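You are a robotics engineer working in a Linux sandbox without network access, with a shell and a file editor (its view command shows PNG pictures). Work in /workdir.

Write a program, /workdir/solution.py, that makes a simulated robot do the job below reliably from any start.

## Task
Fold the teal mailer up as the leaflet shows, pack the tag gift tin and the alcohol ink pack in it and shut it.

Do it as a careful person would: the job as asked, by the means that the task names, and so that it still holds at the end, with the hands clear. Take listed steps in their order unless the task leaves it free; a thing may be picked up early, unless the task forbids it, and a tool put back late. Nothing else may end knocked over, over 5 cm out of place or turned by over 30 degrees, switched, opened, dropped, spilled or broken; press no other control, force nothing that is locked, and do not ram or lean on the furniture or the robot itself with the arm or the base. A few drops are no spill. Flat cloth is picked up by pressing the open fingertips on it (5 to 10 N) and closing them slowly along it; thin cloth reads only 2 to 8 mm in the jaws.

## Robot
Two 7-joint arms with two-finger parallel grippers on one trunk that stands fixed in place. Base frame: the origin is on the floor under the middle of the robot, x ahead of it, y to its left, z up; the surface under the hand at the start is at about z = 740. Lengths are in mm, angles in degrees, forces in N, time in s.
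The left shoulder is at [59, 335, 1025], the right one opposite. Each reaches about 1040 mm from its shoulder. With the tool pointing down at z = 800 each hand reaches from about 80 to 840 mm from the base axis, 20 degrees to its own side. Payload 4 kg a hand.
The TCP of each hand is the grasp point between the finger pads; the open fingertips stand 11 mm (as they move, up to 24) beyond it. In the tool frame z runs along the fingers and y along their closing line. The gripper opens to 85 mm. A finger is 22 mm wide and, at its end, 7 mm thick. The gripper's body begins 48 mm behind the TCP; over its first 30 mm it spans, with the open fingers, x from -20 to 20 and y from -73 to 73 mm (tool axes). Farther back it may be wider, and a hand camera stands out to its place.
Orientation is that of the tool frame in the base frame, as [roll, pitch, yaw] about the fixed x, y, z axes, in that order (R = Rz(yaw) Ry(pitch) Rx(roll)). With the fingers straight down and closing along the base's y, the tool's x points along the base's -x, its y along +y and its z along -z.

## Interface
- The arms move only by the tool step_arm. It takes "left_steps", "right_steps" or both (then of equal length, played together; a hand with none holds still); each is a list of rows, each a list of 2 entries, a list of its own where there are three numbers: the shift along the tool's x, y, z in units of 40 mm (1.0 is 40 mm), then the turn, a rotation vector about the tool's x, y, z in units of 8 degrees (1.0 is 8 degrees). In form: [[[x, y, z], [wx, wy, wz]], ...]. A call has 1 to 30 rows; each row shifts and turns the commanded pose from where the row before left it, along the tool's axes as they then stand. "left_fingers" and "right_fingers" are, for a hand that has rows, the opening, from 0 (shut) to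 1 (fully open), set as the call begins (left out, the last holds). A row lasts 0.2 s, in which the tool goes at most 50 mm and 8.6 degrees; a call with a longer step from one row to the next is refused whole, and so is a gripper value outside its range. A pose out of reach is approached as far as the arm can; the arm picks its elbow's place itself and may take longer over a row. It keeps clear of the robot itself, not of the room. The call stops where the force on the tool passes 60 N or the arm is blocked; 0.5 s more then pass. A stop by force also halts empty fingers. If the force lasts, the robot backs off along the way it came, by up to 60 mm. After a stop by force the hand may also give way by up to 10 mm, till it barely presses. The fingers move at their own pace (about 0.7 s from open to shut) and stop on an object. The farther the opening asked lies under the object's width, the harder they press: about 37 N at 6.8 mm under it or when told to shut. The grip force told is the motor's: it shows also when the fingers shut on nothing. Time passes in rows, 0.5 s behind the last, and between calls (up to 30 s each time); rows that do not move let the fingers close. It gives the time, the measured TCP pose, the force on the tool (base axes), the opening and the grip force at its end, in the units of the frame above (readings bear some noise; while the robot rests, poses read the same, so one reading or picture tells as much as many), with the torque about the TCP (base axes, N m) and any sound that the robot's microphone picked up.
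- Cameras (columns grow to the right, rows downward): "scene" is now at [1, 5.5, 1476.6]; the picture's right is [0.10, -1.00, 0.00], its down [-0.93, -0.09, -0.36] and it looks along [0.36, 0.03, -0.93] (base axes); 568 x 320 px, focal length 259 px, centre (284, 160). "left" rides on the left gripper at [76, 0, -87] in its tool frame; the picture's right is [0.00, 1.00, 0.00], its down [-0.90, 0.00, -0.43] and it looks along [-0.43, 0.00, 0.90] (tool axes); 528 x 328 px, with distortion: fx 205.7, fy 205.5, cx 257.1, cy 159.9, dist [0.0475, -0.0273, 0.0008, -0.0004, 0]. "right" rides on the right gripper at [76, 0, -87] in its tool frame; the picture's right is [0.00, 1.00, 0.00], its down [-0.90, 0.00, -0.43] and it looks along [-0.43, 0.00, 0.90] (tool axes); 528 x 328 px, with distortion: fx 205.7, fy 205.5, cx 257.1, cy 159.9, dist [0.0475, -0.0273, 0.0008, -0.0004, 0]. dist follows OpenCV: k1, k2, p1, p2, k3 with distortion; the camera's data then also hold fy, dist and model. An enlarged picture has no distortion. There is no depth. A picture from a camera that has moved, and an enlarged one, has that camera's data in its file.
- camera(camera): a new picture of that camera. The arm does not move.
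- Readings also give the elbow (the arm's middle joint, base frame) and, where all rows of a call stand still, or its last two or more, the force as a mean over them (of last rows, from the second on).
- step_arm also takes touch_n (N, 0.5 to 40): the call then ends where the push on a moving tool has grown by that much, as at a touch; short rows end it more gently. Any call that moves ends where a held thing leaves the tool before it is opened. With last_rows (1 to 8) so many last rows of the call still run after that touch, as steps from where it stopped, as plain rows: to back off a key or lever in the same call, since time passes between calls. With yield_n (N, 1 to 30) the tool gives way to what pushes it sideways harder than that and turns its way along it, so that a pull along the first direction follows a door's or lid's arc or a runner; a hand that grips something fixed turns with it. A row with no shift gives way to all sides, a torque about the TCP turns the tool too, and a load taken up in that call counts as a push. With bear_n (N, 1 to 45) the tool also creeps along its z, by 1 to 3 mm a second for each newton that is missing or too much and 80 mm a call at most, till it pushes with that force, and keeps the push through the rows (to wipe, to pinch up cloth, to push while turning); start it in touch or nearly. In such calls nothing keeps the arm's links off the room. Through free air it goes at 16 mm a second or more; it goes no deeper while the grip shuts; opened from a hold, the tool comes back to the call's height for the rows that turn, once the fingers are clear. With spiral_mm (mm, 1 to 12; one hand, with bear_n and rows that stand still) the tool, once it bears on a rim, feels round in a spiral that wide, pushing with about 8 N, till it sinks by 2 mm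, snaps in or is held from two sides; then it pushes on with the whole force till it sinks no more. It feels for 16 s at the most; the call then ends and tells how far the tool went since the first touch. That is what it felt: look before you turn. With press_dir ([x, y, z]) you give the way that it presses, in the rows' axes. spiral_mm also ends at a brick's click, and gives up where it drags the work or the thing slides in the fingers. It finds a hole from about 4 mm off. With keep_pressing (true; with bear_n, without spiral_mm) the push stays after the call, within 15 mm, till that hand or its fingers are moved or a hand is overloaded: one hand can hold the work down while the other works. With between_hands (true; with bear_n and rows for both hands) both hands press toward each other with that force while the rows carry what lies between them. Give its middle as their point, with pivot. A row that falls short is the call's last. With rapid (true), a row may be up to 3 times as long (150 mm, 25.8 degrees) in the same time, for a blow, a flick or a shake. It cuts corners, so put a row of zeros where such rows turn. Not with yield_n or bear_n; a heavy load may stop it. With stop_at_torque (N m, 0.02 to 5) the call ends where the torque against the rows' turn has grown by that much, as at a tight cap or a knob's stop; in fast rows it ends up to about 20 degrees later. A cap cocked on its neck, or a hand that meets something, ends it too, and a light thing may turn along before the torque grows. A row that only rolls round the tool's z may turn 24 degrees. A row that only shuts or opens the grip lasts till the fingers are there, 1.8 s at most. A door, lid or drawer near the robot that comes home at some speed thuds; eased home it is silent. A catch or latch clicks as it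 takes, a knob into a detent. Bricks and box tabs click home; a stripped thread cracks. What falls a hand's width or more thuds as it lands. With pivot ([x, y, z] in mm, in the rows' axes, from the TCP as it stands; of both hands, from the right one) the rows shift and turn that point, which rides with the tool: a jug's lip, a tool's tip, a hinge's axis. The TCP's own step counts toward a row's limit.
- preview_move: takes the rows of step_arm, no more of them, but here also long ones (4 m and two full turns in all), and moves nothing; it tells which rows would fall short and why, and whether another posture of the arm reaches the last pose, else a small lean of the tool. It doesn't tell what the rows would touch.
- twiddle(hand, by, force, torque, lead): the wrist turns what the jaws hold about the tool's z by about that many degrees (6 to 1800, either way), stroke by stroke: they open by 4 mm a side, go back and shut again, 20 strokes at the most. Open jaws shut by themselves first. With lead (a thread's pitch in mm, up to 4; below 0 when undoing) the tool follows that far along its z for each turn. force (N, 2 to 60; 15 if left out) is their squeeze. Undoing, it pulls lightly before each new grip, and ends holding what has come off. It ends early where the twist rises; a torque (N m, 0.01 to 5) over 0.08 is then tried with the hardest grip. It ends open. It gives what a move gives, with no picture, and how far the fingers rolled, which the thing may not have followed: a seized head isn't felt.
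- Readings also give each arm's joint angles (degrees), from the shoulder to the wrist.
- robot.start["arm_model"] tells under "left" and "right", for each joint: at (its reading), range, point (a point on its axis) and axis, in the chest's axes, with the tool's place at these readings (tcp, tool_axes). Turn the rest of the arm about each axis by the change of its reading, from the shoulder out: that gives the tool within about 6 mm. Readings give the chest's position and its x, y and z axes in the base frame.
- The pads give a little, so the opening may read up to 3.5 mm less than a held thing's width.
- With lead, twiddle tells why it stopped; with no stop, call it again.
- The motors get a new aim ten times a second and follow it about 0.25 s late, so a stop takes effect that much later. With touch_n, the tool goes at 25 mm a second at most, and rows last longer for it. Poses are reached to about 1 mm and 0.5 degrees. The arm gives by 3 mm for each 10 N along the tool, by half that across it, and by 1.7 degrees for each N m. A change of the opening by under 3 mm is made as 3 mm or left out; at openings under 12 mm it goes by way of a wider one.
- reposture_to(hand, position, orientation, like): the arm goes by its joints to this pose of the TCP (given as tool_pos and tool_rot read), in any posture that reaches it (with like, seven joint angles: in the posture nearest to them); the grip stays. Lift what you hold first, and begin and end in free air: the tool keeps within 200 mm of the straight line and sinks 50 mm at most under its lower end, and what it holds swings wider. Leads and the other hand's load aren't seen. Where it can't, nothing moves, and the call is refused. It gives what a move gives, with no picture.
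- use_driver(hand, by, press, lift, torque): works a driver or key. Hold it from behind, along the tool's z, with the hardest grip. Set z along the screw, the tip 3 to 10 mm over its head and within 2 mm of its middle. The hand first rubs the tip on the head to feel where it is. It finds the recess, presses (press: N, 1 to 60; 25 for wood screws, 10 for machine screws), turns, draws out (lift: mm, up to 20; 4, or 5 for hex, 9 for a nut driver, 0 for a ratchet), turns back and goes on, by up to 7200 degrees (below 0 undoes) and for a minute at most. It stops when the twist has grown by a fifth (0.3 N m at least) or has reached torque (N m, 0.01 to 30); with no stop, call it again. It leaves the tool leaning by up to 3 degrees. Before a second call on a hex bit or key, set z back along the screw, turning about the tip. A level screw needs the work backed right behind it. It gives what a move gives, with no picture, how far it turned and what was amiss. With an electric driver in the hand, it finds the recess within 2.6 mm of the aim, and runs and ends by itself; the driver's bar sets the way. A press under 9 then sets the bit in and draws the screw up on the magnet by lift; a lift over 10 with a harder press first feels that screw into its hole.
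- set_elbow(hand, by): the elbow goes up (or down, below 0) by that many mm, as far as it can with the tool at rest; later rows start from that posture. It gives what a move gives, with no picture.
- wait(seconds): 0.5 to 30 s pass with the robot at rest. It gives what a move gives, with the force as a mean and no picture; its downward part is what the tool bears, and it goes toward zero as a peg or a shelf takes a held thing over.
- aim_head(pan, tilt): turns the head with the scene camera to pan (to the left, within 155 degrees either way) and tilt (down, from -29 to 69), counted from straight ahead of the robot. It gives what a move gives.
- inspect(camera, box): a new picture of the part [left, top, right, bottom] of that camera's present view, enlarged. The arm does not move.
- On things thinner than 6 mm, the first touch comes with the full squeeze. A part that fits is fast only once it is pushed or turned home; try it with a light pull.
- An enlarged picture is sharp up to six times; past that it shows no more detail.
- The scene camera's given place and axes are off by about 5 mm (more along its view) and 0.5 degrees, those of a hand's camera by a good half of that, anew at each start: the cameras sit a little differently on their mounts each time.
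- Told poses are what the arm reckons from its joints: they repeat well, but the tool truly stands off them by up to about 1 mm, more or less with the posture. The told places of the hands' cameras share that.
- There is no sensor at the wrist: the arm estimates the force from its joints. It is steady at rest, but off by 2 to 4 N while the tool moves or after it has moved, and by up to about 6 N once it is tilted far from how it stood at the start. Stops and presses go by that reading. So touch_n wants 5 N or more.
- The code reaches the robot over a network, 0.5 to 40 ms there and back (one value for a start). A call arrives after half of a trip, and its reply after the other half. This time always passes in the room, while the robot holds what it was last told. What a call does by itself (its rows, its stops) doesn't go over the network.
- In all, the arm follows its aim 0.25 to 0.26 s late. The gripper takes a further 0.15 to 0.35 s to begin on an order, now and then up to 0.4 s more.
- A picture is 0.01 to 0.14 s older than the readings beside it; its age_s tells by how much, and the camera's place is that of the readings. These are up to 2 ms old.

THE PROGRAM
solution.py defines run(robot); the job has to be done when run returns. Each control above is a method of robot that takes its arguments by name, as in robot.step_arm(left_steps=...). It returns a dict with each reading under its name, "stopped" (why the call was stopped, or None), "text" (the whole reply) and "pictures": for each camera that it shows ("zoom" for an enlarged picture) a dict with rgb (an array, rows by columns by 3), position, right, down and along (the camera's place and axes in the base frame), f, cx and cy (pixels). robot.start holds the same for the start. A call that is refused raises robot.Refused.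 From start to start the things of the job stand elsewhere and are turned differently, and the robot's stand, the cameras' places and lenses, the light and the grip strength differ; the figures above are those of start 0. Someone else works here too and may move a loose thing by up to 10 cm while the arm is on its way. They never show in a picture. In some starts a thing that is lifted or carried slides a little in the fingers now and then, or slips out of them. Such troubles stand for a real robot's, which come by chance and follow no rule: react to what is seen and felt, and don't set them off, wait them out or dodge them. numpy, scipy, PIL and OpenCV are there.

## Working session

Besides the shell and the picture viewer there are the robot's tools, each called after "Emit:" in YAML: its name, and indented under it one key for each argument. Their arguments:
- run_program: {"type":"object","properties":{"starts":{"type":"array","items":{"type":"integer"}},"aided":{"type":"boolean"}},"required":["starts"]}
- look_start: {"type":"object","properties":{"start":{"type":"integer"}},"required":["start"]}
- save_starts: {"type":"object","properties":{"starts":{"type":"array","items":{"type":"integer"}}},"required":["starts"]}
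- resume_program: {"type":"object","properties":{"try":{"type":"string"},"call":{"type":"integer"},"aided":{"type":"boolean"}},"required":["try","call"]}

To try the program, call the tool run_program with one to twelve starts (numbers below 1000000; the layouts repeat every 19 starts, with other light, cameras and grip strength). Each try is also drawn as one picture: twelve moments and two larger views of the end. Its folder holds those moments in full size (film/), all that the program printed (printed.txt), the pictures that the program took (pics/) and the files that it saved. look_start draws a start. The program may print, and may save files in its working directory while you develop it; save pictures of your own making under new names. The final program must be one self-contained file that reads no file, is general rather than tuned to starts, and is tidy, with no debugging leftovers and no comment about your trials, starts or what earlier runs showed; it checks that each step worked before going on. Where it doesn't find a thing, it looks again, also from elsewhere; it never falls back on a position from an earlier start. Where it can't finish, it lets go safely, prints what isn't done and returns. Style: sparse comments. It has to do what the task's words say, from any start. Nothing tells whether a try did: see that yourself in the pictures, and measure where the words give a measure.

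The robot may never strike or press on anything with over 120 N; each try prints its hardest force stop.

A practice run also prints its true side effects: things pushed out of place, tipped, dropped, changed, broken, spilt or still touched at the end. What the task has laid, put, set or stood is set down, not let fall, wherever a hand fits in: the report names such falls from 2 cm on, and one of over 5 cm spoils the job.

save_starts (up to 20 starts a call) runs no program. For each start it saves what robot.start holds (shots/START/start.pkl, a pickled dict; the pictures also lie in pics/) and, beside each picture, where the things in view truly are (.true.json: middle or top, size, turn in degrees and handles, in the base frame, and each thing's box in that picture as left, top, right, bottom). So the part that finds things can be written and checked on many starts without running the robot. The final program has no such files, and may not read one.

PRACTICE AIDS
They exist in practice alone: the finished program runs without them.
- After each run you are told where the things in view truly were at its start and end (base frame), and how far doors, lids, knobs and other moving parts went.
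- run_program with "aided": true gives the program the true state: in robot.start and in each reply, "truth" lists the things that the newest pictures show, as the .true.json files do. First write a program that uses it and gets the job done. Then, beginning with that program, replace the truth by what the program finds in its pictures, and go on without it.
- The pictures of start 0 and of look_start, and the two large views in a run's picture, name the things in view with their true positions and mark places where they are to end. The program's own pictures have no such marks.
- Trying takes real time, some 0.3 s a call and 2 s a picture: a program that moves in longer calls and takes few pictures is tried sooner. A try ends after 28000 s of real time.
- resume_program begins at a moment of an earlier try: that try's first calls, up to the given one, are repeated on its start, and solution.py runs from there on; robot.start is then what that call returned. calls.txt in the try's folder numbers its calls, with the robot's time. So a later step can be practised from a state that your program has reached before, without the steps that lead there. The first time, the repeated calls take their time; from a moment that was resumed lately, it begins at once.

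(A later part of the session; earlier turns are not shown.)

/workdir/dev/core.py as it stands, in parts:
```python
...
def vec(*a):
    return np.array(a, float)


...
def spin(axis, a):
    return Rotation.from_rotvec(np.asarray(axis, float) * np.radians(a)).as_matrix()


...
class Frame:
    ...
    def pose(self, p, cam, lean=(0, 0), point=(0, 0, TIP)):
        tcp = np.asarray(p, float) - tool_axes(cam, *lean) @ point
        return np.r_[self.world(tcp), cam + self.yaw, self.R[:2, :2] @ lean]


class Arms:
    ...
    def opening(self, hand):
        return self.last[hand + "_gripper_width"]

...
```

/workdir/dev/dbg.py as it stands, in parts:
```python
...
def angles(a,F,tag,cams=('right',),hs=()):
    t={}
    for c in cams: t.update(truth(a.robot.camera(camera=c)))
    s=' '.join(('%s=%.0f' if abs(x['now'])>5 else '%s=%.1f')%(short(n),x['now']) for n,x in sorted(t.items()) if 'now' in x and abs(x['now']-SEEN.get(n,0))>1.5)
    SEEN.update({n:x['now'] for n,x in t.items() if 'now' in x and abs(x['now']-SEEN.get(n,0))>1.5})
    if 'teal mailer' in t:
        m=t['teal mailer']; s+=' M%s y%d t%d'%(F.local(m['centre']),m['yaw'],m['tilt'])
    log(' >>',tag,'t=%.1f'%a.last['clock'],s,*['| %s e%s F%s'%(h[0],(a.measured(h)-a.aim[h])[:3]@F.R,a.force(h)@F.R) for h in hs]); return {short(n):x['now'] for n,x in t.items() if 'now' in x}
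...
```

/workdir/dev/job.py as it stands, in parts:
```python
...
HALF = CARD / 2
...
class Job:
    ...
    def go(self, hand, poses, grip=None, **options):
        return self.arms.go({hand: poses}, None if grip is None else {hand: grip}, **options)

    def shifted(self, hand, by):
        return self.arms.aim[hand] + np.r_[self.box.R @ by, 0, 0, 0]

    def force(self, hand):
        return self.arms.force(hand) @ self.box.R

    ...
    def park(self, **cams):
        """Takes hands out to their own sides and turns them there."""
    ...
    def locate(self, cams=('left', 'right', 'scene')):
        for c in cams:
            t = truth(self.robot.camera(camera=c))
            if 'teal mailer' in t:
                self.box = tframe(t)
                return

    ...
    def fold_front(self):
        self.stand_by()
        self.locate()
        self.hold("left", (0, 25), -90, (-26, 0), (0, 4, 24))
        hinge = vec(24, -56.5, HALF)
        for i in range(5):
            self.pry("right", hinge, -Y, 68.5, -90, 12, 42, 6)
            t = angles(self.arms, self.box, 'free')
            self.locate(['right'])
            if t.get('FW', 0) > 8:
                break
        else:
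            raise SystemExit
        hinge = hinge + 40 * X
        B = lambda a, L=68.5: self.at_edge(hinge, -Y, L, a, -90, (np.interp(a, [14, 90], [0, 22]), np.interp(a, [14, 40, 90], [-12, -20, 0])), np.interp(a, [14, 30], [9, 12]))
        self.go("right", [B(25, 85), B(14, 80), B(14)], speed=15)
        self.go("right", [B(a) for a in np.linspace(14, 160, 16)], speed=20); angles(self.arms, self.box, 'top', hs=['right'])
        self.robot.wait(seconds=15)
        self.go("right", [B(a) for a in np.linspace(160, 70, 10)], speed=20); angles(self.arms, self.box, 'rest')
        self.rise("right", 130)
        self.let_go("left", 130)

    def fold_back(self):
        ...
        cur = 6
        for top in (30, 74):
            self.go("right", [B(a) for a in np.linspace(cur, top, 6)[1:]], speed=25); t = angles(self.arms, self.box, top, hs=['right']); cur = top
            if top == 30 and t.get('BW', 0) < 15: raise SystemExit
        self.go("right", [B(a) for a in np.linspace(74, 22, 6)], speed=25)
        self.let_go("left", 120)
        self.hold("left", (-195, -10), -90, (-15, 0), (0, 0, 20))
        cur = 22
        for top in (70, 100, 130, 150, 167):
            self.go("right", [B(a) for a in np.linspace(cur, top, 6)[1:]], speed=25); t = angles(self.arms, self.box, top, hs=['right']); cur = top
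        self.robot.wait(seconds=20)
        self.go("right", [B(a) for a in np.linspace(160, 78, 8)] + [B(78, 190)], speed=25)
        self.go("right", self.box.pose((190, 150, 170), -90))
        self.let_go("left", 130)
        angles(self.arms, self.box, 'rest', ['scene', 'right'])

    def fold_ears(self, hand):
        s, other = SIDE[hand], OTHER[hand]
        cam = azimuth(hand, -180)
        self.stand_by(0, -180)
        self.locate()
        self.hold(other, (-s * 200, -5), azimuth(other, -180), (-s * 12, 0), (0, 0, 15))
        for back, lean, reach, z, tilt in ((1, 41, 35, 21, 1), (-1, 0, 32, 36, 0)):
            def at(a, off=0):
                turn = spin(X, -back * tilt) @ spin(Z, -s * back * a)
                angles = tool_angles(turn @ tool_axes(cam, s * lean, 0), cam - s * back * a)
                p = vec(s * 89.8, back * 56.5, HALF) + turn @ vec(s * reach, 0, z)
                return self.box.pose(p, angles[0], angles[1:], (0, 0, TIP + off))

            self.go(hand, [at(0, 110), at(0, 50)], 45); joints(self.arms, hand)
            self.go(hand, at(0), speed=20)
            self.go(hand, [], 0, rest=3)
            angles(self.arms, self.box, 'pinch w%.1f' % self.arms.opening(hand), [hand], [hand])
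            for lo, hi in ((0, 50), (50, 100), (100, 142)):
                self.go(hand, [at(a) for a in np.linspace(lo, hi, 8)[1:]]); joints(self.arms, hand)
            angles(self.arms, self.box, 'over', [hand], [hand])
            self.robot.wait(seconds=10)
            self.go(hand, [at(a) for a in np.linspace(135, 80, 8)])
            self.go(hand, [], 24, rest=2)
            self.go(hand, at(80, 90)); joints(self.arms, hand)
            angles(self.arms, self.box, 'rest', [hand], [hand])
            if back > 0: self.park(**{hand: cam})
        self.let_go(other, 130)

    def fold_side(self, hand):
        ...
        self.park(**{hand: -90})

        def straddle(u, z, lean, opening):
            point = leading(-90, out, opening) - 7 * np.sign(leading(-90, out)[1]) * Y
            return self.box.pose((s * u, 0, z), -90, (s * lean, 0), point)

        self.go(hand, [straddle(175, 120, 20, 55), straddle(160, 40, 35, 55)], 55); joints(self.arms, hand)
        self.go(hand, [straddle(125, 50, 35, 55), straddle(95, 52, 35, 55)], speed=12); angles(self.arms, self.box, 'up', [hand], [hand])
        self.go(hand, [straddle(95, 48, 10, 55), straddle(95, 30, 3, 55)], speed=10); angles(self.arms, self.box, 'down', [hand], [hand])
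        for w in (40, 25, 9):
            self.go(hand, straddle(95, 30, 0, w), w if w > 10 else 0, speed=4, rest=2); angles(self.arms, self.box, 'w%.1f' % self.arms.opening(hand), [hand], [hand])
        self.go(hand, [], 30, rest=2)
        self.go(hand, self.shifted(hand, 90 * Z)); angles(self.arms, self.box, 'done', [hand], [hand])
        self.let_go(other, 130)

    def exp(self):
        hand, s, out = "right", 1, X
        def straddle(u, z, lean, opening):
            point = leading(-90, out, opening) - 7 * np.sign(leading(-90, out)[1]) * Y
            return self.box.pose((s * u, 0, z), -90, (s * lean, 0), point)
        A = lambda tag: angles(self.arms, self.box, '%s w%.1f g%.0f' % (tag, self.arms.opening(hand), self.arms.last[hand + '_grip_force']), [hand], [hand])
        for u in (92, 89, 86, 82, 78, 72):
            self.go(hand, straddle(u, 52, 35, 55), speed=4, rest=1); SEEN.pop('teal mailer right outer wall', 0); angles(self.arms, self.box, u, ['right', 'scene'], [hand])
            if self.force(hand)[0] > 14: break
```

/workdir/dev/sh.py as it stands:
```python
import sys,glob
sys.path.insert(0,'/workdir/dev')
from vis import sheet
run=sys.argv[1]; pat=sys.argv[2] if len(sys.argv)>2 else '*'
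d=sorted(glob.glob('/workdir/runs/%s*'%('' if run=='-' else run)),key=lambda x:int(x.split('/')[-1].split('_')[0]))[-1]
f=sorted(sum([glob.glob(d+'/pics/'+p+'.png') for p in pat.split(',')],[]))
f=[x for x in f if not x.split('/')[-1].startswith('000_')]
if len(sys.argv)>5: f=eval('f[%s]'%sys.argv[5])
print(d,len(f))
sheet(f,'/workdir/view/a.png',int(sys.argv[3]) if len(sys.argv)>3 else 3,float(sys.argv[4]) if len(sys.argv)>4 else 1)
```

Emit:
run_program:
  starts: [10]
  aided: true

```text
start 10: the program crashed; ended at 143 s after 86 calls; force stops 0; side effects: none; picture: runs/035_start10/film.png
truly, at the start (base frame, mm): teal mailer middle [390.0, 22.0, 741.0], turned -80.0 degrees; tag gift tin middle [386.0, 327.0, 748.0], turned -40.0 degrees; teal mailer inside top [393.0, 23.0, 743.0], turned -80.0 degrees; alcohol ink pack middle [401.0, -374.0, 754.0], turned -28.0 degrees; teal mailer left back ear middle [458.0, 151.0, 741.0], turned to 0.0 degrees (shut 90.0, open 0.0); teal mailer left lid wing middle [549.0, 159.0, 741.0], turned to 0.0 degrees (shut 90.0, open 0.0); teal mailer left inner wall middle [355.0, 222.0, 741.0], turned to 0.0 degrees (shut 90.0, open 0.0); teal mailer left wall top middle [361.0, 186.0, 741.0], turned to 0.0 degrees (shut 90.0, open 0.0); teal mailer left outer wall middle [368.0, 148.0, 741.0], turned to -0.0 degrees (shut 90.0, open 0.0); teal mailer right inner wall middle [424.0, -178.0, 741.0], turned to 0.0 degrees (shut 90.0, open 0.0); teal mailer right wall top middle [418.0, -141.0, 741.0], turned to 0.0 degrees (shut 90.0, open 0.0); teal mailer right back ear middle [498.0, -76.0, 741.0], turned to 0.0 degrees (shut 90.0, open 0.0); teal mailer back wall middle [479.0, 38.0, 741.0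], turned to -0.0 degrees (shut 90.0, open 0.0); teal mailer lid middle [567.0, 53.0, 741.0], turned to -0.0 degrees (shut 90.0, open 0.0); teal mailer right outer wall middle [411.0, -104.0, 741.0], turned to -0.0 degrees (shut 90.0, open 0.0); teal mailer right lid wing middle [586.0, -53.0, 741.0], turned to 0.0 degrees (shut 90.0, open 0.0)
truly, at the end (base frame, mm): teal mailer middle [471.0, -48.0, 742.0], turned -87.0 degrees; tag gift tin middle [386.0, 327.0, 748.0], turned -40.0 degrees; teal mailer inside top [475.0, -47.0, 743.0], turned -87.0 degrees; alcohol ink pack middle [401.0, -374.0, 754.0], turned -28.0 degrees; teal mailer right front ear middle [408.0, -162.0, 775.0], turned to -31.6 degrees (shut 90.0, open 0.0); teal mailer right inner wall middle [481.0, -250.0, 742.0], turned to -0.0 degrees (shut 90.0, open 0.0); teal mailer right wall top middle [479.0, -213.0, 742.0], turned to 0.2 degrees (shut 90.0, open 0.0); teal mailer right outer wall middle [477.0, -175.0, 741.0], turned to -0.0 degrees (shut 90.0, open 0.0); teal mailer left inner wall middle [461.0, 155.0, 742.0], turned to 0.4 degrees (shut 90.0, open 0.0); teal mailer right lid wing middle [589.0, -150.0, 828.0], turned to 1.4 degrees (shut 90.0, open 0.0); teal mailer left wall top middle [463.0, 118.0, 742.0], turned to -0.4 degrees (shut 90.0, open 0.0); teal mailer right back ear middle [562.0, -158.0, 756.0], turned to -0.7 degrees (shut 90.0, open 0.0); teal mailer left front ear middle [397.0, 60.0, 775.0], turned to -33.0 degrees (shut 90.0, open 0.0); teal mailer front wall middle [416.0, -50.0, 776.0], turned to 92.7 degrees (shut 90.0, open 0.0); teal mailer tuck flap middle [579.0, -42.0, 914.0], turned to -1.3 degrees (shut 90.0, open 0.0); teal mailer left outer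 wall middle [465.0, 80.0, 742.0], turned to 0.2 degrees (shut 90.0, open 0.0)
truly, parts that move: teal mailer left back ear turns from 90 (shut) to 0 (open) degrees: 0 at the start, -11.8 to 0 on the way, -0.8 at the end; teal mailer left lid wing turns from 90 (shut) to 0 (open) degrees: 0 at the start, 0 to 3.2 on the way, 1.3 at the end; teal mailer left inner wall turns from 90 (shut) to 0 (open) degrees: 0 at the start, 0 to 0.7 on the way, 0.4 at the end; teal mailer left wall top turns from 90 (shut) to 0 (open) degrees: 0 at the start, -0.6 to 0 on the way, -0.4 at the end; teal mailer left outer wall turns from 90 (shut) to 0 (open) degrees: -0 at the start, -0.2 to 2.4 on the way, 0.2 at the end; teal mailer right inner wall turns from 90 (shut) to 0 (open) degrees: 0 at the start, 0 to 0 on the way, -0 at the end; teal mailer right wall top turns from 90 (shut) to 0 (open) degrees: 0 at the start, 0 to 0.2 on the way, 0.2 at the end; teal mailer right back ear turns from 90 (shut) to 0 (open) degrees: 0 at the start, -11.8 to 0 on the way, -0.7 at the end
Traceback (most recent call last):
  File "solution.py", line 481, in run
    for s in STEPS: log('==',s); eval('j.'+s)
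                                 ~~~~^^^^^^^^
  File "<string>", line 1, in <module>
  File "solution.py", line 397, in fold_ears
    self.stand_by(0, -180)
    ~~~~~~~~~~~~~^^^^^^^^^
  File "solution.py", line 249, in stand_by
    self.park(left=left, right=right)
    ~~~~~~~~~^^^^^^^^^^^^^^^^^^^^^^^^
  File "solution.py", line 245, in park
    self.arms.reposture(hand, goals[hand])
    ~~~~~~~~~~~~~~~~~~~^^^^^^^^^^^^^^^^^^^
  File "solution.py", line 100, in reposture
    self.last = self.robot.reposture_to(hand=hand, position=pose[:3].tolist(), orientation=turn.tolist(), like=[0, 15, -15, 105, 5, 66, float(np.clip(roll, -170, 170))])
                ~~~~~~~~~~~~~~~~~~~~~~~^^^^^^^^^^^^^^^^^^^^^^^^^^^^^^^^^^^^^^^^^^^^^^^^^^^^^^^^^^^^^^^^^^^^^^^^^^^^^^^^^^^^^^^^^^^^^^^^^^^^^^^^^^^^^^^^^^^^^^^^^^^^^^^^^^
Refused: it found no way there; nothing moved
```

```bash
cd /workdir; dev/lg | grep -v "^ J" | cut -c1-150
```

```text
== turn(Frame(355,10,-90))
touch t=9.4 | l e[0.3 -0.4 1.2] F[0.9 0. 4.9] w0.0 j35,56 | r e[-0.2 0.2 1.8] F[-0.2 -0.4 3.6] w0.0 j48,54
shoved t=12.4 | l e[0.6 -0.8 0.9] F[-0.5 0.8 3.1] w0.0 j35,56 | r e[0.1 -0.1 0.9] F[0.5 2.7 3.5] w0.0 j39,41
slide from [390. 22. 740.] -80.0 goal [355. 10. 740.] -90 got [355. 15. 740.] -90.0
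== fold_back()
hold t=27.1 | l e[1.7 -0.7 8.9] F[-3.1 -2.4 19.2] w0.0 j16,130
 pry felt 8.6 lag 6.3 depth 2.1
 >> pried t=33.4 BW=29 LID=16 RLW=6 M[0. 0. 1.] y-90 t0 | r e[2.4 4.2 1.4] F[3.5 6.1 2.8]
 >> free t=34.3 BW=6 LID=-0.4 RLW=0.8 M[0. 1. 1.] y-90 t0
 >> 30 t=38.6 BW=24 LID=11 M[-0. -1. 1.] y-91 t0 | r e[1.6 3.9 1. ] F[1.8 4.3 -0.5]
 >> 74 t=40.3 BW=67 RLW=3.1 M[-0. -1. 1.] y-91 t0 | r e[0.2 0.2 -1. ] F[1.1 0.4 -0.2]
hold t=49.1 | l e[0.3 0. 5.8] F[0.1 -1.3 18. ] w0.0 j8,147
 >> 70 t=51.6 BW=65 LID=8 M[-1. -1. 2.] y-91 t0 | r e[0.6 0.1 0.2] F[1. -0.7 -0.8]
 >> 100 t=53.2 BW=94 M[-0. -1. 2.] y-91 t0 | r e[1.2 0. -0. ] F[2.7 -0.1 0.1]
 >> 130 t=54.7 M[-0. -1. 2.] y-91 t0 | r e[1. -0. 0.5] F[0.4 1.5 0.5]
 >> 150 t=56.2 LBE=-3.3 LID=19 RBE=-3.3 RLW=9 M[-0. -1. 2.] y-91 t0 | r e[0.3 1. 1.4] F[-0.5 2.4 1.1]
 >> 167 t=57.8 LBE=-10 LID=51 RBE=-10 RLW=12 M[-0. -2. 2.] y-91 t0 | r e[0.7 -1. 2.1] F[3.4 0.4 3.3]
 >> rest t=85.2 LBE=-1.2 LID=29 RBE=-1.2 RLW=1.5 M[-1. -2. 2.] y-91 t0
== advance(Frame(470,10,-90))
touch t=91.1 | l e[-0.4 0.4 1.7] F[-0.4 2.2 4.4] w0.0 j15,88 | r e[0.9 -0.4 1.8] F[0.1 0.3 1. ] w0.0 j18,82
shoved t=94.3 | l e[-0.1 0.1 0.3] F[1.3 -1.7 4. ] w0.0 j34,110 | r e[0.4 0.2 1.1] F[0.1 -2. 0.5] w0.0 j36,107
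slide from [353. 16. 740.] -91.0 goal [470. 10. 740.] -90 got [470. 10. 740.] -90.0
== fold_front()
hold t=104.1 | l e[2. 5.4 11.8] F[-3.3 3.3 22.4] w0.0 j22,133
 pry felt 4.8 lag 2.7 depth 7.0
 NEAR t=109.0 hands 19 mm at row 7/8
 >> pried t=111.1 BW=12 FW=36 LLW=2.5 LID=112 M[58. 2. 1.] y-87 t0 | r e[-0.3 -7.8 -0.3] F[2. -10.8 2.4]
 >> free t=112.1 FW=12 M[58. 2. 1.] y-87 t0
 >> top t=119.8 FW=148 LFE=-27 RFE=-27 M[1.1 0.9 1. ] y-87 t0 | r e[-0.1 -3.8 9.5] F[5.2 -12.4 22.4]
 >> rest t=137.9 FW=93 LFE=-33 RFE=-32 M[1.1 0.9 1. ] y-86 t0
== fold_ears("right")
  File "solution.py", line 249, in stand_by
    self.park(left=left, right=right)
    ~~~~~~~~~^^^^^^^^^^^^^^^^^^^^^^^^
  File "solution.py", line 245, in park
    self.arms.reposture(hand, goals[hand])
    ~~~~~~~~~~~~~~~~~~~^^^^^^^^^^^^^^^^^^^
  File "solution.py", line 100, in reposture
    self.last = self.robot.reposture_to(hand=hand, position=pose[:3].tolist(), orientation=turn.tolist(), like=[0, 15, -15, 105, 5, 66, float(np.clip(
                ~~~~~~~~~~~~~~~~~~~~~~~^^^^^^^^^^^^^^^^^^^^^^^^^^^^^^^^^^^^^^^^^^^^^^^^^^^^^^^^^^^^^^^^^^^^^^^^^^^^^^^^^^^^^^^^^^^^^^^^^^^^^^^^^^^^^^^
    return self._answer()
           ~~~~~~~~~~~~^^
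Refused: it found no way there; nothing moved
```

```bash
cd /workdir; python3 - <<'E'
s=open('dev/job.py').read()
s=s.replace("for top in (70, 100, 130, 150, 167):","for top in (70, 100, 130, 145):").replace("np.linspace(160, 78, 8)] + [B(78, 190)]","np.linspace(143, 68, 8)] + [B(68, 190)]")
s=s.replace("np.linspace(14, 160, 16)","np.linspace(14, 140, 14)").replace("np.linspace(160, 70, 10)","np.linspace(140, 60, 10)")
s=s.replace("((1, 41, 35, 21, 1), (-1, 0, 32, 36, 0))","((1, 41, 35, 21, 11), (-1, 0, 32, 36, 7))")
i=s.index("        for u in (92, 89, 86")
s=s[:i]+'''        self.go(hand, [straddle(95, 48, 10, 55), straddle(95, 30, 3, 55)], speed=10)
        self.go(hand, straddle(95, 22, 0, 36), 36, speed=6, rest=2); A('36')
        self.go(hand, straddle(95, 14, 0, 9), 0, speed=4, rest=12); A('shut')
        self.go(hand, [], 12, rest=3); A('ease')
        for z in (8, 3, -2, -6, -10, -14):
            self.go(hand, straddle(95, z, 0, 9), speed=3, rest=3); A('z%d' % z)
            if self.force(hand)[2] > 46: break
        self.robot.inspect(camera='left', box=[100, 0, 428, 328]); self.robot.inspect(camera='right', box=[100, 100, 428, 328])
        self.go(hand, [], 0, rest=8); A('shut')
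        self.go(hand, [], 25, rest=3); A('open')
        self.go(hand, self.shifted(hand, 100 * Z)); A('done')
'''
open('dev/job.py','w').write(s)
E
dev/mk 'exp()'
```

```text
(no output)
```

Emit:
resume_program:
  try: "030_start10"
  call: 210
  aided: true

```text
start 10: the program ran to its end; ended at 410 s after 28 calls; force stops 0; side effects: order mailer is still touched; picture: runs/036_start10/film.png
truly, at the start (base frame, mm): teal mailer middle [390.0, 22.0, 741.0], turned -80.0 degrees; tag gift tin middle [386.0, 327.0, 748.0], turned -40.0 degrees; teal mailer inside top [393.0, 23.0, 743.0], turned -80.0 degrees; alcohol ink pack middle [401.0, -374.0, 754.0], turned -28.0 degrees; teal mailer left back ear middle [458.0, 151.0, 741.0], turned to 0.0 degrees (shut 90.0, open 0.0); teal mailer left lid wing middle [549.0, 159.0, 741.0], turned to 0.0 degrees (shut 90.0, open 0.0); teal mailer left inner wall middle [355.0, 222.0, 741.0], turned to 0.0 degrees (shut 90.0, open 0.0); teal mailer left wall top middle [361.0, 186.0, 741.0], turned to 0.0 degrees (shut 90.0, open 0.0); teal mailer left outer wall middle [368.0, 148.0, 741.0], turned to -0.0 degrees (shut 90.0, open 0.0); teal mailer right inner wall middle [424.0, -178.0, 741.0], turned to 0.0 degrees (shut 90.0, open 0.0); teal mailer right wall top middle [418.0, -141.0, 741.0], turned to 0.0 degrees (shut 90.0, open 0.0); teal mailer right back ear middle [498.0, -76.0, 741.0], turned to 0.0 degrees (shut 90.0, open 0.0); teal mailer back wall middle [479.0, 38.0, 741.0], turned to -0.0 degrees (shut 90.0, open 0.0); teal mailer lid middle [567.0, 53.0, 741.0], turned to -0.0 degrees (shut 90.0, open 0.0); teal mailer right outer wall middle [411.0, -104.0, 741.0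], turned to -0.0 degrees (shut 90.0, open 0.0); teal mailer right lid wing middle [586.0, -53.0, 741.0], turned to 0.0 degrees (shut 90.0, open 0.0)
truly, at the end (base frame, mm): teal mailer middle [469.0, 10.0, 741.0], turned -90.0 degrees; tag gift tin middle [386.0, 327.0, 748.0], turned -40.0 degrees; teal mailer inside top [473.0, 10.0, 743.0], turned -90.0 degrees; alcohol ink pack middle [401.0, -374.0, 754.0], turned -28.0 degrees; teal mailer right inner wall middle [469.0, -94.0, 811.0], turned to 85.9 degrees (shut 90.0, open 0.0); teal mailer left front ear middle [432.0, 104.0, 778.0], turned to 79.6 degrees (shut 90.0, open 0.0); teal mailer left back ear middle [506.0, 104.0, 778.0], turned to 80.9 degrees (shut 90.0, open 0.0); teal mailer right wall top middle [468.0, -126.0, 800.0], turned to 27.7 degrees (shut 90.0, open 0.0); teal mailer front wall middle [407.0, 10.0, 775.0], turned to 81.1 degrees (shut 90.0, open 0.0); teal mailer back wall middle [531.0, 10.0, 776.0], turned to 81.1 degrees (shut 90.0, open 0.0); teal mailer right lid wing middle [543.0, -98.0, 864.0], turned to 1.0 degrees (shut 90.0, open 0.0); teal mailer right back ear middle [505.0, -83.0, 778.0], turned to 84.1 degrees (shut 90.0, open 0.0); teal mailer right front ear middle [432.0, -82.0, 778.0], turned to 84.3 degrees (shut 90.0, open 0.0); teal mailer right outer wall middle [469.0, -105.0, 769.0], turned to 52.2 degrees (shut 90.0, open 0.0); teal mailer left outer wall middle [470.0, 138.0, 742.0], turned to 0.3 degrees (shut 90.0, open 0.0); teal mailer lid middle [544.0, 10.0, 864.0], turned to 0.3 degrees (shut 90.0, open 0.0)
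truly, parts that move: teal mailer left back ear turns from 90 (shut) to 0 (open) degrees: 0 at the start, 0 to 80.9 on the way, 80.9 at the end; teal mailer left lid wing turns from 90 (shut) to 0 (open) degrees: 0 at the start, 0 to 0 on the way, 0 at the end; teal mailer left inner wall turns from 90 (shut) to 0 (open) degrees: 0 at the start, 0 to 0 on the way, 0 at the end; teal mailer left wall top turns from 90 (shut) to 0 (open) degrees: 0 at the start, -0.3 to 0 on the way, -0.3 at the end; teal mailer left outer wall turns from 90 (shut) to 0 (open) degrees: -0 at the start, -0 to 0.3 on the way, 0.3 at the end; teal mailer right inner wall turns from 90 (shut) to 0 (open) degrees: 0 at the start, 0 to 126.1 on the way, 85.9 at the end; teal mailer right wall top turns from 90 (shut) to 0 (open) degrees: 0 at the start, 0 to 60.5 on the way, 27.7 at the end; teal mailer right back ear turns from 90 (shut) to 0 (open) degrees: 0 at the start, 0 to 90.6 on the way, 84.1 at the end
```

```bash
cd /workdir; dev/lg | grep -v "^ J" | cut -c1-150; ls runs/036*/pics | tail
```

```text
== exp()
 >> 36 w37.3 g2 t=389.7 BW=77 FW=79 LBE=81 LFE=80 RBE=90 RFE=90 RIW=126 ROW=90 RWT=23 M[0. 0. 1.] y-90 t0 | r e[0.8 0.7 0.9] F[1.2 0.2 2.3]
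 >> shut w16.5 g16 t=393.4 RIW=123 RWT=49 M[1. -0. 1.] y-90 t0 | r e[-1.9 0.6 1.2] F[-2.3 0.5 3.1]
 >> ease w16.5 g13 t=394.6 M[1. -0. 1.] y-90 t0 | r e[-1.7 0.7 1.1] F[-1.5 0. 4.7]
 >> z8 w14.9 g9 t=396.1 BW=79 RWT=51 M[1. -0. 1.] y-90 t0 | r e[-1.1 0.7 6.6] F[0.6 -2.2 12.9]
 >> z3 w13.9 g7 t=398.1 RWT=53 M[1. -0. 1.] y-90 t0 | r e[-0.8 1.3 3.3] F[0. 1.8 8.2]
 >> z-2 w14.5 g6 t=399.7 M[1. -0. 1.] y-90 t0 | r e[-0.7 1.2 5.1] F[1.6 1.1 10.5]
 >> z-6 w14.5 g6 t=401.2 RIW=122 M[1. -0. 1.] y-90 t0 | r e[-0.7 1.4 8.9] F[2.2 -2.3 15.8]
 >> z-10 w13.9 g6 t=402.7 FW=80 M[1. -0. 1.] y-90 t0 | r e[-0.7 1.6 12.7] F[3.2 -2.9 27.2]
 >> z-14 w13.9 g6 t=404.3 RWT=55 M[1. -0. 1.] y-90 t0 | r e[-0.5 1.9 16.5] F[5.7 -6.3 29.6]
 >> shut w10.9 g25 t=406.9 BW=81 RWT=57 M[1. -0. 1.] y-90 t0 | r e[0.7 2.4 16.6] F[6.3 -4.5 35.1]
 >> open w25.7 g0 t=408.4 RIW=113 RWT=60 M[1. -0. 1.] y-90 t0 | r e[-0.6 2.8 15.5] F[4.5 -5.6 31. ]
 >> done w25.1 g0 t=409.7 RBE=84 RFE=84 RIW=86 ROW=52 RWT=28 M[1. -0. 1.] y-90 t0 | r e[0.4 0.4 -0.2] F[0.1 -0. 0. ]
268_zoom.json
268_zoom.png
269_zoom.json
269_zoom.png
272_right.json
272_right.png
274_right.json
274_right.png
276_right.json
276_right.png
```

```bash
cd /workdir; python3 dev/sh.py 036 '*zoom' 2 0.8
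```

```text
/workdir/runs/036_start10 2
```

View /workdir/view/a.png

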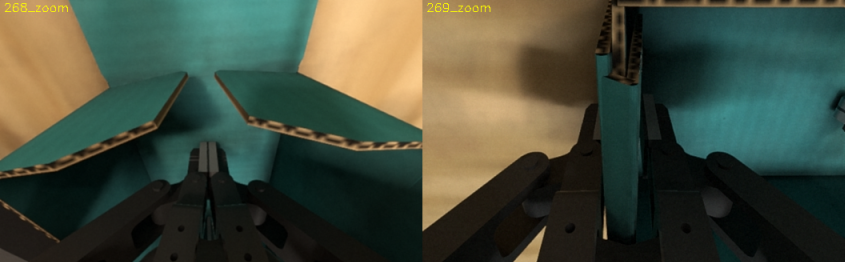

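```bash
cd /workdir; python3 - <<'E'
s=open('dev/job.py').read()
i=s.index("        self.go(hand, [straddle(95, 48, 10, 55), straddle(95, 30, 3, 55)], speed=10)\n        self.go(hand, straddle(95, 22, 0, 36)")
s=s[:i]+'''        self.go(hand, [straddle(95, 48, 10, 55), straddle(95, 30, 3, 55)], speed=10)
        self.go(hand, straddle(95, 22, 0, 36), 36, speed=6, rest=2); A('36')
        P = lambda z: self.box.pose((90, -12, z), -90, (0, -24), (19, 0, -48))
        self.go(hand, P(82), speed=6); A('lean')
        self.go(hand, [], 0, rest=15); A('shut')
        for z in (76, 72, 68, 64, 60, 56):
            self.go(hand, P(z), speed=3, rest=3); A('z%d' % z)
            if self.force(hand)[2] > 42: break
        self.robot.inspect(camera='right', box=[100, 100, 428, 328])
        self.go(hand, [], 25, rest=3); A('open')
        self.go(hand, self.shifted(hand, 100 * Z)); A('done')
'''
open('dev/job.py','w').write(s)
E
dev/mk 'exp()'
```

```text
(no output)
```

Emit:
resume_program:
  try: "030_start10"
  call: 210
  aided: true

```text
start 10: the program ran to its end; ended at 411 s after 26 calls; force stops 0; side effects: order mailer is still touched; picture: runs/037_start10/film.png
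truly, at the start (base frame, mm): teal mailer middle [390.0, 22.0, 741.0], turned -80.0 degrees; tag gift tin middle [386.0, 327.0, 748.0], turned -40.0 degrees; teal mailer inside top [393.0, 23.0, 743.0], turned -80.0 degrees; alcohol ink pack middle [401.0, -374.0, 754.0], turned -28.0 degrees; teal mailer left back ear middle [458.0, 151.0, 741.0], turned to 0.0 degrees (shut 90.0, open 0.0); teal mailer left lid wing middle [549.0, 159.0, 741.0], turned to 0.0 degrees (shut 90.0, open 0.0); teal mailer left inner wall middle [355.0, 222.0, 741.0], turned to 0.0 degrees (shut 90.0, open 0.0); teal mailer left wall top middle [361.0, 186.0, 741.0], turned to 0.0 degrees (shut 90.0, open 0.0); teal mailer left outer wall middle [368.0, 148.0, 741.0], turned to -0.0 degrees (shut 90.0, open 0.0); teal mailer right inner wall middle [424.0, -178.0, 741.0], turned to 0.0 degrees (shut 90.0, open 0.0); teal mailer right wall top middle [418.0, -141.0, 741.0], turned to 0.0 degrees (shut 90.0, open 0.0); teal mailer right back ear middle [498.0, -76.0, 741.0], turned to 0.0 degrees (shut 90.0, open 0.0); teal mailer back wall middle [479.0, 38.0, 741.0], turned to -0.0 degrees (shut 90.0, open 0.0); teal mailer lid middle [567.0, 53.0, 741.0], turned to -0.0 degrees (shut 90.0, open 0.0); teal mailer right outer wall middle [411.0, -104.0, 741.0], turned to -0.0 degrees (shut 90.0, open 0.0); teal mailer right lid wing middle [586.0, -53.0, 741.0], turned to 0.0 degrees (shut 90.0, open 0.0)
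truly, at the end (base frame, mm): teal mailer middle [479.0, 4.0, 741.0], turned -90.0 degrees; tag gift tin middle [386.0, 327.0, 748.0], turned -40.0 degrees; teal mailer inside top [483.0, 4.0, 743.0], turned -90.0 degrees; alcohol ink pack middle [401.0, -374.0, 754.0], turned -28.0 degrees; teal mailer right inner wall middle [479.0, -100.0, 811.0], turned to 84.4 degrees (shut 90.0, open 0.0); teal mailer left front ear middle [442.0, 99.0, 778.0], turned to 79.6 degrees (shut 90.0, open 0.0); teal mailer front wall middle [418.0, 4.0, 775.0], turned to 80.9 degrees (shut 90.0, open 0.0); teal mailer right lid wing middle [557.0, -103.0, 864.0], turned to 1.0 degrees (shut 90.0, open 0.0); teal mailer left back ear middle [517.0, 98.0, 778.0], turned to 80.9 degrees (shut 90.0, open 0.0); teal mailer right wall top middle [479.0, -132.0, 800.0], turned to 28.5 degrees (shut 90.0, open 0.0); teal mailer right back ear middle [517.0, -88.0, 778.0], turned to 84.0 degrees (shut 90.0, open 0.0); teal mailer back wall middle [542.0, 4.0, 776.0], turned to 80.1 degrees (shut 90.0, open 0.0); teal mailer left outer wall middle [479.0, 132.0, 742.0], turned to 0.4 degrees (shut 90.0, open 0.0); teal mailer right front ear middle [442.0, -88.0, 778.0], turned to 84.3 degrees (shut 90.0, open 0.0); teal mailer right outer wall middle [479.0, -110.0, 769.0], turned to 52.2 degrees (shut 90.0, open 0.0); teal mailer lid middle [557.0, 4.0, 864.0], turned to 0.0 degrees (shut 90.0, open 0.0)
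truly, parts that move: teal mailer left back ear turns from 90 (shut) to 0 (open) degrees: 0 at the start, 0 to 80.9 on the way, 80.9 at the end; teal mailer left lid wing turns from 90 (shut) to 0 (open) degrees: 0 at the start, 0 to 0 on the way, 0 at the end; teal mailer left inner wall turns from 90 (shut) to 0 (open) degrees: 0 at the start, 0 to 0 on the way, 0 at the end; teal mailer left wall top turns from 90 (shut) to 0 (open) degrees: 0 at the start, -0.3 to 0 on the way, -0.3 at the end; teal mailer left outer wall turns from 90 (shut) to 0 (open) degrees: -0 at the start, -0 to 0.4 on the way, 0.4 at the end; teal mailer right inner wall turns from 90 (shut) to 0 (open) degrees: 0 at the start, 0 to 126.5 on the way, 84.4 at the end; teal mailer right wall top turns from 90 (shut) to 0 (open) degrees: 0 at the start, 0 to 59 on the way, 28.5 at the end; teal mailer right back ear turns from 90 (shut) to 0 (open) degrees: 0 at the start, 0 to 90.1 on the way, 84 at the end
```

```bash
cd /workdir; dev/lg | grep -v "^ J" | cut -c1-150
```

```text
== exp()
 >> 36 w38.0 g3 t=389.7 BW=77 FW=79 LBE=81 LFE=80 RBE=90 RFE=90 RIW=126 ROW=90 RWT=22 M[0. 0. 1.] y-90 t0 | r e[0.4 0.7 0.8] F[0.2 0.3 1.1]
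 TEXT t=391.3 stopped in row 4 (right hand): the held thing left the tool; the commanded pose is now the measured one
 >> lean w37.3 g2 t=392.4 RWT=26 M[13. 8. 1.] y-90 t0 | r e[0.8 -0.3 -0.8] F[-0.2 -0.5 1.8]
 >> shut w15.8 g20 t=397.0 RIW=124 RWT=48 M[5. 8. 1.] y-89 t0 | r e[2. 0.5 0.2] F[3.8 -0.4 2.4]
 >> z76 w14.5 g16 t=398.5 BW=79 RWT=50 M[5. 8. 1.] y-89 t0 | r e[2.6 0.3 5.5] F[6.5 -3.2 14.2]
 >> z72 w9.6 g22 t=400.6 RWT=56 M[2. 9. 1.] y-89 t0 | r e[2.5 1.5 6.9] F[5.7 -2.9 17. ]
 >> z68 w9.2 g21 t=402.1 RIW=122 M[2. 9. 1.] y-90 t0 | r e[2.5 1.4 10.6] F[6.7 -5.3 24.3]
 >> z64 w9.2 g21 t=403.6 RWT=58 M[2. 9. 1.] y-90 t0 | r e[2.6 2. 11.8] F[7.3 -3.6 24.9]
 >> z60 w9.6 g21 t=405.2 BW=81 FW=81 M[2. 9. 1.] y-90 t0 | r e[2.3 2.4 12.6] F[6.5 -2.8 27. ]
 >> z56 w9.2 g22 t=406.7 M[1. 10. 2.] y-90 t0 | r e[1.9 2.7 16. ] F[5.4 -8.2 33.9]
 >> open w25.1 g0 t=409.2 RIW=119 RWT=53 M[1. 9. 1.] y-90 t0 | r e[2.2 1.5 16.7] F[1.3 -0. 2.2]
 >> done w25.1 g0 t=410.5 RBE=84 RFE=84 RIW=84 ROW=52 RWT=28 M[7. 10. 1.] y-90 t0 | r e[-0.1 -0.4 -0.1] F[-0.1 -0.8 -0.8]
```

```bash
cd /workdir; python3 - <<'E'
s=open('dev/job.py').read()
i=s.index("        P = lambda z: self.box.pose((90, -12, z)")
s=s[:i]+'''        self.go(hand, straddle(95, 14, 0, 9), 0, speed=4, rest=25); A('shut')
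        self.go(hand, [], 30, rest=3)
        self.go(hand, self.shifted(hand, 100 * Z)); A('done')
        self.park(right=-180)

        def ridge(a, off):
            return self.box.pose(vec(s * 93.3, 0, HALF) + spin(-s * Y, a) @ vec(s * (76.4 + off), 0, 3), -180, (s * np.interp(a, [52, 90], [25, 0]), 0))

        self.go(hand, [ridge(52, 50), ridge(52, 6)]); A('near')
        self.go(hand, ridge(52, -5), speed=4); A('touch')
        self.go(hand, [ridge(a, -5) for a in (60, 70)], speed=10); A('70')
        self.go(hand, [ridge(a, -5) for a in (80, 91)], speed=10); A('91')
        for off in (-10, -14, -18, -22, -26):
            self.go(hand, ridge(92, off), speed=3, rest=2); A(off)
            if self.force(hand)[2] > 44: break
        self.robot.inspect(camera='right', box=[100, 50, 428, 328])
        self.go(hand, [ridge(92, 0), ridge(92, 40)], speed=10); A('off')
'''
open('dev/job.py','w').write(s)
E
dev/mk 'exp()'
```

```text
(no output)
```

Emit:
resume_program:
  try: "030_start10"
  call: 210
  aided: true

```text
start 10: the program ran to its end; ended at 420 s after 33 calls; force stops 0; side effects: order mailer is still touched; picture: runs/038_start10/film.png
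truly, at the start (base frame, mm): teal mailer middle [390.0, 22.0, 741.0], turned -80.0 degrees; tag gift tin middle [386.0, 327.0, 748.0], turned -40.0 degrees; teal mailer inside top [393.0, 23.0, 743.0], turned -80.0 degrees; alcohol ink pack middle [401.0, -374.0, 754.0], turned -28.0 degrees; teal mailer left back ear middle [458.0, 151.0, 741.0], turned to 0.0 degrees (shut 90.0, open 0.0); teal mailer left lid wing middle [549.0, 159.0, 741.0], turned to 0.0 degrees (shut 90.0, open 0.0); teal mailer left inner wall middle [355.0, 222.0, 741.0], turned to 0.0 degrees (shut 90.0, open 0.0); teal mailer left wall top middle [361.0, 186.0, 741.0], turned to 0.0 degrees (shut 90.0, open 0.0); teal mailer left outer wall middle [368.0, 148.0, 741.0], turned to -0.0 degrees (shut 90.0, open 0.0); teal mailer right inner wall middle [424.0, -178.0, 741.0], turned to 0.0 degrees (shut 90.0, open 0.0); teal mailer right wall top middle [418.0, -141.0, 741.0], turned to 0.0 degrees (shut 90.0, open 0.0); teal mailer right back ear middle [498.0, -76.0, 741.0], turned to 0.0 degrees (shut 90.0, open 0.0); teal mailer back wall middle [479.0, 38.0, 741.0], turned to -0.0 degrees (shut 90.0, open 0.0); teal mailer lid middle [567.0, 53.0, 741.0], turned to -0.0 degrees (shut 90.0, open 0.0); teal mailer right outer wall middle [411.0, -104.0, 741.0], turned to -0.0 degrees (shut 90.0, open 0.0); teal mailer right lid wing middle [586.0, -53.0, 741.0], turned to 0.0 degrees (shut 90.0, open 0.0)
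truly, at the end (base frame, mm): teal mailer middle [471.0, 12.0, 741.0], turned -90.0 degrees; tag gift tin middle [386.0, 327.0, 748.0], turned -40.0 degrees; teal mailer inside top [475.0, 12.0, 743.0], turned -90.0 degrees; alcohol ink pack middle [401.0, -374.0, 754.0], turned -28.0 degrees; teal mailer left front ear middle [433.0, 107.0, 778.0], turned to 79.6 degrees (shut 90.0, open 0.0); teal mailer front wall middle [409.0, 12.0, 775.0], turned to 81.0 degrees (shut 90.0, open 0.0); teal mailer left back ear middle [508.0, 107.0, 779.0], turned to 80.9 degrees (shut 90.0, open 0.0); teal mailer back wall middle [533.0, 13.0, 776.0], turned to 79.8 degrees (shut 90.0, open 0.0); teal mailer right inner wall middle [471.0, -92.0, 810.0], turned to 90.6 degrees (shut 90.0, open 0.0); teal mailer right lid wing middle [549.0, -95.0, 863.0], turned to 1.0 degrees (shut 90.0, open 0.0); teal mailer left outer wall middle [470.0, 140.0, 742.0], turned to 0.0 degrees (shut 90.0, open 0.0); teal mailer right front ear middle [434.0, -80.0, 778.0], turned to 84.3 degrees (shut 90.0, open 0.0); teal mailer right back ear middle [509.0, -80.0, 779.0], turned to 84.6 degrees (shut 90.0, open 0.0); teal mailer right outer wall middle [471.0, -102.0, 769.0], turned to 51.8 degrees (shut 90.0, open 0.0); teal mailer lid middle [549.0, 13.0, 864.0], turned to 0.1 degrees (shut 90.0, open 0.0); teal mailer left wall top middle [469.0, 178.0, 742.0], turned to -0.3 degrees (shut 90.0, open 0.0)
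truly, parts that move: teal mailer left back ear turns from 90 (shut) to 0 (open) degrees: 0 at the start, 0 to 80.9 on the way, 80.9 at the end; teal mailer left lid wing turns from 90 (shut) to 0 (open) degrees: 0 at the start, 0 to 0 on the way, -0 at the end; teal mailer left inner wall turns from 90 (shut) to 0 (open) degrees: 0 at the start, 0 to 0.3 on the way, 0.3 at the end; teal mailer left wall top turns from 90 (shut) to 0 (open) degrees: 0 at the start, -0.3 to 0 on the way, -0.3 at the end; teal mailer left outer wall turns from 90 (shut) to 0 (open) degrees: -0 at the start, -0 to 0.6 on the way, 0 at the end; teal mailer right inner wall turns from 90 (shut) to 0 (open) degrees: 0 at the start, 0 to 126.1 on the way, 90.6 at the end; teal mailer right wall top turns from 90 (shut) to 0 (open) degrees: 0 at the start, 0 to 51 on the way, 25.5 at the end; teal mailer right back ear turns from 90 (shut) to 0 (open) degrees: 0 at the start, 0 to 120.3 on the way, 84.6 at the end
```

```bash
cd /workdir; dev/lg | grep -v "^ J" | cut -c1-150
```

```text
== exp()
 TEXT t=389.9 stopped in row 4 (right hand): the held thing left the tool; the commanded pose is now the measured one
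 >> 36 w37.6 g3 t=391.0 BW=77 FW=79 LBE=81 LFE=80 RBE=90 RFE=90 RIW=126 ROW=90 RWT=23 M[0. 0. 1.] y-90 t0 | r e[0.3 -0.1 0.3] F[2. 0.5 2.6]
 >> shut w13.9 g16 t=397.4 BW=79 RIW=123 RWT=51 M[4. -0. 1.] y-90 t0 | r e[1.7 0.6 1.8] F[3.7 0.9 4.9]
 >> done w30.0 g0 t=400.8 RBE=84 RFE=84 RIW=89 ROW=52 RWT=23 M[9. -0. 1.] y-90 t0 | r e[0.1 0.5 -0.7] F[-0.8 -1.8 0.3]
 >> near w0.0 g20 t=407.8 M[9. -0. 1.] y-90 t0 | r e[-0.4 -0.9 -0.3] F[0.5 -2.1 -0.7]
 >> touch w0.0 g15 t=409.0 RBE=79 ROW=42 RWT=30 M[-1. 1. 1.] y-90 t0 | r e[0.1 -0.1 0.7] F[3.7 -1.4 0.4]
 >> 70 w0.0 g20 t=410.4 ROW=45 RWT=26 M[-1. 1. 1.] y-90 t0 | r e[-0.8 -0.6 -0. ] F[0.8 -1.4 -0.7]
 NEAR t=410.4 hands 9 mm at row 3/4
 >> 91 w0.0 g16 t=411.7 RBE=103 RFE=99 ROW=57 M[-1. 1. 1.] y-90 t0 | r e[0.3 0.1 1.4] F[1.1 -0. 2.8]
 NEAR t=411.7 hands 8 mm at row 0/4
 >> -10 w0.0 g14 t=413.1 RBE=111 RFE=106 ROW=60 M[-1. 1. 1.] y-90 t0 | r e[-1.9 -0.1 5.7] F[0.9 -2.9 10.5]
 NEAR t=413.1 hands 9 mm at row 2/4
 >> -14 w0.0 g15 t=414.4 FW=81 RBE=115 RFE=110 M[-1. 1. 1.] y-90 t0 | r e[-3.8 -0.2 8.9] F[-0.6 -3.2 15.1]
 NEAR t=414.4 hands 8 mm at row 2/4
 >> -18 w0.0 g15 t=415.7 RBE=117 RFE=112 ROW=62 M[-1. 1. 1.] y-90 t0 | r e[-4.8 0. 12.5] F[-2. -3.2 20.6]
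 NEAR t=415.7 hands 8 mm at row 0/4
 >> -22 w0.0 g15 t=417.1 BW=81 RBE=119 RFE=114 M[-1. 1. 1.] y-90 t0 | r e[-5.7 0. 16.2] F[-1.5 -5. 27.6]
 NEAR t=417.1 hands 9 mm at row 2/4
 >> -26 w0.0 g15 t=418.4 RBE=120 M[-1. 2. 1.] y-90 t0 | r e[-6.3 0. 19.9] F[-1.4 -6.9 35. ]
 NEAR t=418.4 hands 8 mm at row 0/7
 >> off w0.0 g20 t=420.4 RBE=85 RFE=84 ROW=52 M[-1. 2. 1.] y-90 t0 | r e[-0.1 -0.4 0.7] F[0.7 -0.4 -0.4]
```

```bash
cd /workdir; python3 - <<'E'
s=open('dev/job.py').read()
i=s.index("        A = lambda tag: angles(self.arms, self.box, '%s w%.1f g%.0f'")
s=s[:i]+'''        A = lambda tag: angles(self.arms, self.box, '%s w%.1f g%.0f L%.0f' % (tag, self.arms.opening(hand), self.arms.last[hand + '_grip_force'], self.force('left')[2]), [hand], [hand])
        self.go(hand, [straddle(95, 48, 10, 55), straddle(95, 30, 3, 55), straddle(95, 16, 0, 55)], speed=10); A('down')
        self.go(hand, self.box.pose((89.8, 0, 12), -90), speed=8); A('mid')
        self.go(hand, [], 0, rest=30); A('shut')
        self.go(hand, [], 30, rest=3)
        self.go(hand, self.shifted(hand, 100 * Z)); A('done')
        self.locate()

        def ridge(a, off):
            return self.box.pose(vec(s * 93.3, 0, HALF) + spin(-s * Y, a) @ vec(s * (76.4 + off), 0, 2), -90, (s * np.interp(a, [52, 90], [28, 0]), 0))

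        self.go(hand, [ridge(52, 50), ridge(52, 6)], 0); A('near')
        self.go(hand, ridge(52, -5), speed=4); A('touch')
        self.go(hand, [ridge(a, -5) for a in (60, 70)], speed=10); A('70')
        self.go(hand, [ridge(a, -5) for a in (80, 91)], speed=10); A('91')
        for off in (-10, -14, -18, -22, -26):
            self.go(hand, ridge(92, off), speed=3, rest=2); A(off)
            if self.force(hand)[2] > 44: break
        self.robot.inspect(camera='right', box=[100, 50, 428, 328])
        self.go(hand, [ridge(92, 0), ridge(92, 40)], speed=10); A('off')
'''
open('dev/job.py','w').write(s)
E
dev/mk 'exp()'
```

```text
(no output)
```

Emit:
resume_program:
  try: "030_start10"
  call: 210
  aided: true

```text
start 10: the program ran to its end; ended at 414 s after 32 calls; force stops 0; side effects: order mailer is still touched; picture: runs/039_start10/film.png
truly, at the start (base frame, mm): teal mailer middle [390.0, 22.0, 741.0], turned -80.0 degrees; tag gift tin middle [386.0, 327.0, 748.0], turned -40.0 degrees; teal mailer inside top [393.0, 23.0, 743.0], turned -80.0 degrees; alcohol ink pack middle [401.0, -374.0, 754.0], turned -28.0 degrees; teal mailer left back ear middle [458.0, 151.0, 741.0], turned to 0.0 degrees (shut 90.0, open 0.0); teal mailer left lid wing middle [549.0, 159.0, 741.0], turned to 0.0 degrees (shut 90.0, open 0.0); teal mailer left inner wall middle [355.0, 222.0, 741.0], turned to 0.0 degrees (shut 90.0, open 0.0); teal mailer left wall top middle [361.0, 186.0, 741.0], turned to 0.0 degrees (shut 90.0, open 0.0); teal mailer left outer wall middle [368.0, 148.0, 741.0], turned to -0.0 degrees (shut 90.0, open 0.0); teal mailer right inner wall middle [424.0, -178.0, 741.0], turned to 0.0 degrees (shut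 90.0, open 0.0); teal mailer right wall top middle [418.0, -141.0, 741.0], turned to 0.0 degrees (shut 90.0, open 0.0); teal mailer right back ear middle [498.0, -76.0, 741.0], turned to 0.0 degrees (shut 90.0, open 0.0); teal mailer back wall middle [479.0, 38.0, 741.0], turned to -0.0 degrees (shut 90.0, open 0.0); teal mailer lid middle [567.0, 53.0, 741.0], turned to -0.0 degrees (shut 90.0, open 0.0); teal mailer right outer wall middle [411.0, -104.0, 741.0], turned to -0.0 degrees (shut 90.0, open 0.0); teal mailer right lid wing middle [586.0, -53.0, 741.0], turned to 0.0 degrees (shut 90.0, open 0.0)
truly, at the end (base frame, mm): teal mailer middle [469.0, 5.0, 741.0], turned -90.0 degrees; tag gift tin middle [386.0, 327.0, 748.0], turned -40.0 degrees; teal mailer inside top [473.0, 5.0, 743.0], turned -90.0 degrees; alcohol ink pack middle [401.0, -374.0, 754.0], turned -28.0 degrees; teal mailer left front ear middle [431.0, 99.0, 778.0], turned to 79.6 degrees (shut 90.0, open 0.0); teal mailer left back ear middle [507.0, 98.0, 778.0], turned to 80.9 degrees (shut 90.0, open 0.0); teal mailer right inner wall middle [469.0, -99.0, 812.0], turned to 75.8 degrees (shut 90.0, open 0.0); teal mailer front wall middle [407.0, 5.0, 775.0], turned to 79.8 degrees (shut 90.0, open 0.0); teal mailer back wall middle [532.0, 4.0, 776.0], turned to 79.8 degrees (shut 90.0, open 0.0); teal mailer right lid wing middle [546.0, -103.0, 863.0], turned to 1.0 degrees (shut 90.0, open 0.0); teal mailer left outer wall middle [470.0, 133.0, 742.0], turned to 0.1 degrees (shut 90.0, open 0.0); teal mailer right wall top middle [469.0, -131.0, 800.0], turned to 36.2 degrees (shut 90.0, open 0.0); teal mailer right back ear middle [506.0, -88.0, 779.0], turned to 84.1 degrees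 (shut 90.0, open 0.0); teal mailer right front ear middle [431.0, -88.0, 779.0], turned to 84.3 degrees (shut 90.0, open 0.0); teal mailer right outer wall middle [469.0, -110.0, 769.0], turned to 52.2 degrees (shut 90.0, open 0.0); teal mailer lid middle [547.0, 4.0, 864.0], turned to 0.2 degrees (shut 90.0, open 0.0)
truly, parts that move: teal mailer left back ear turns from 90 (shut) to 0 (open) degrees: 0 at the start, 0 to 80.9 on the way, 80.9 at the end; teal mailer left lid wing turns from 90 (shut) to 0 (open) degrees: 0 at the start, 0 to 0 on the way, 0 at the end; teal mailer left inner wall turns from 90 (shut) to 0 (open) degrees: 0 at the start, 0 to 0 on the way, 0 at the end; teal mailer left wall top turns from 90 (shut) to 0 (open) degrees: 0 at the start, -0.3 to 0 on the way, -0.3 at the end; teal mailer left outer wall turns from 90 (shut) to 0 (open) degrees: -0 at the start, -0 to 0.3 on the way, 0.1 at the end; teal mailer right inner wall turns from 90 (shut) to 0 (open) degrees: 0 at the start, 0 to 128.5 on the way, 75.8 at the end; teal mailer right wall top turns from 90 (shut) to 0 (open) degrees: 0 at the start, 0 to 68.5 on the way, 36.2 at the end; teal mailer right back ear turns from 90 (shut) to 0 (open) degrees: 0 at the start, 0 to 98.8 on the way, 84.1 at the end
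```

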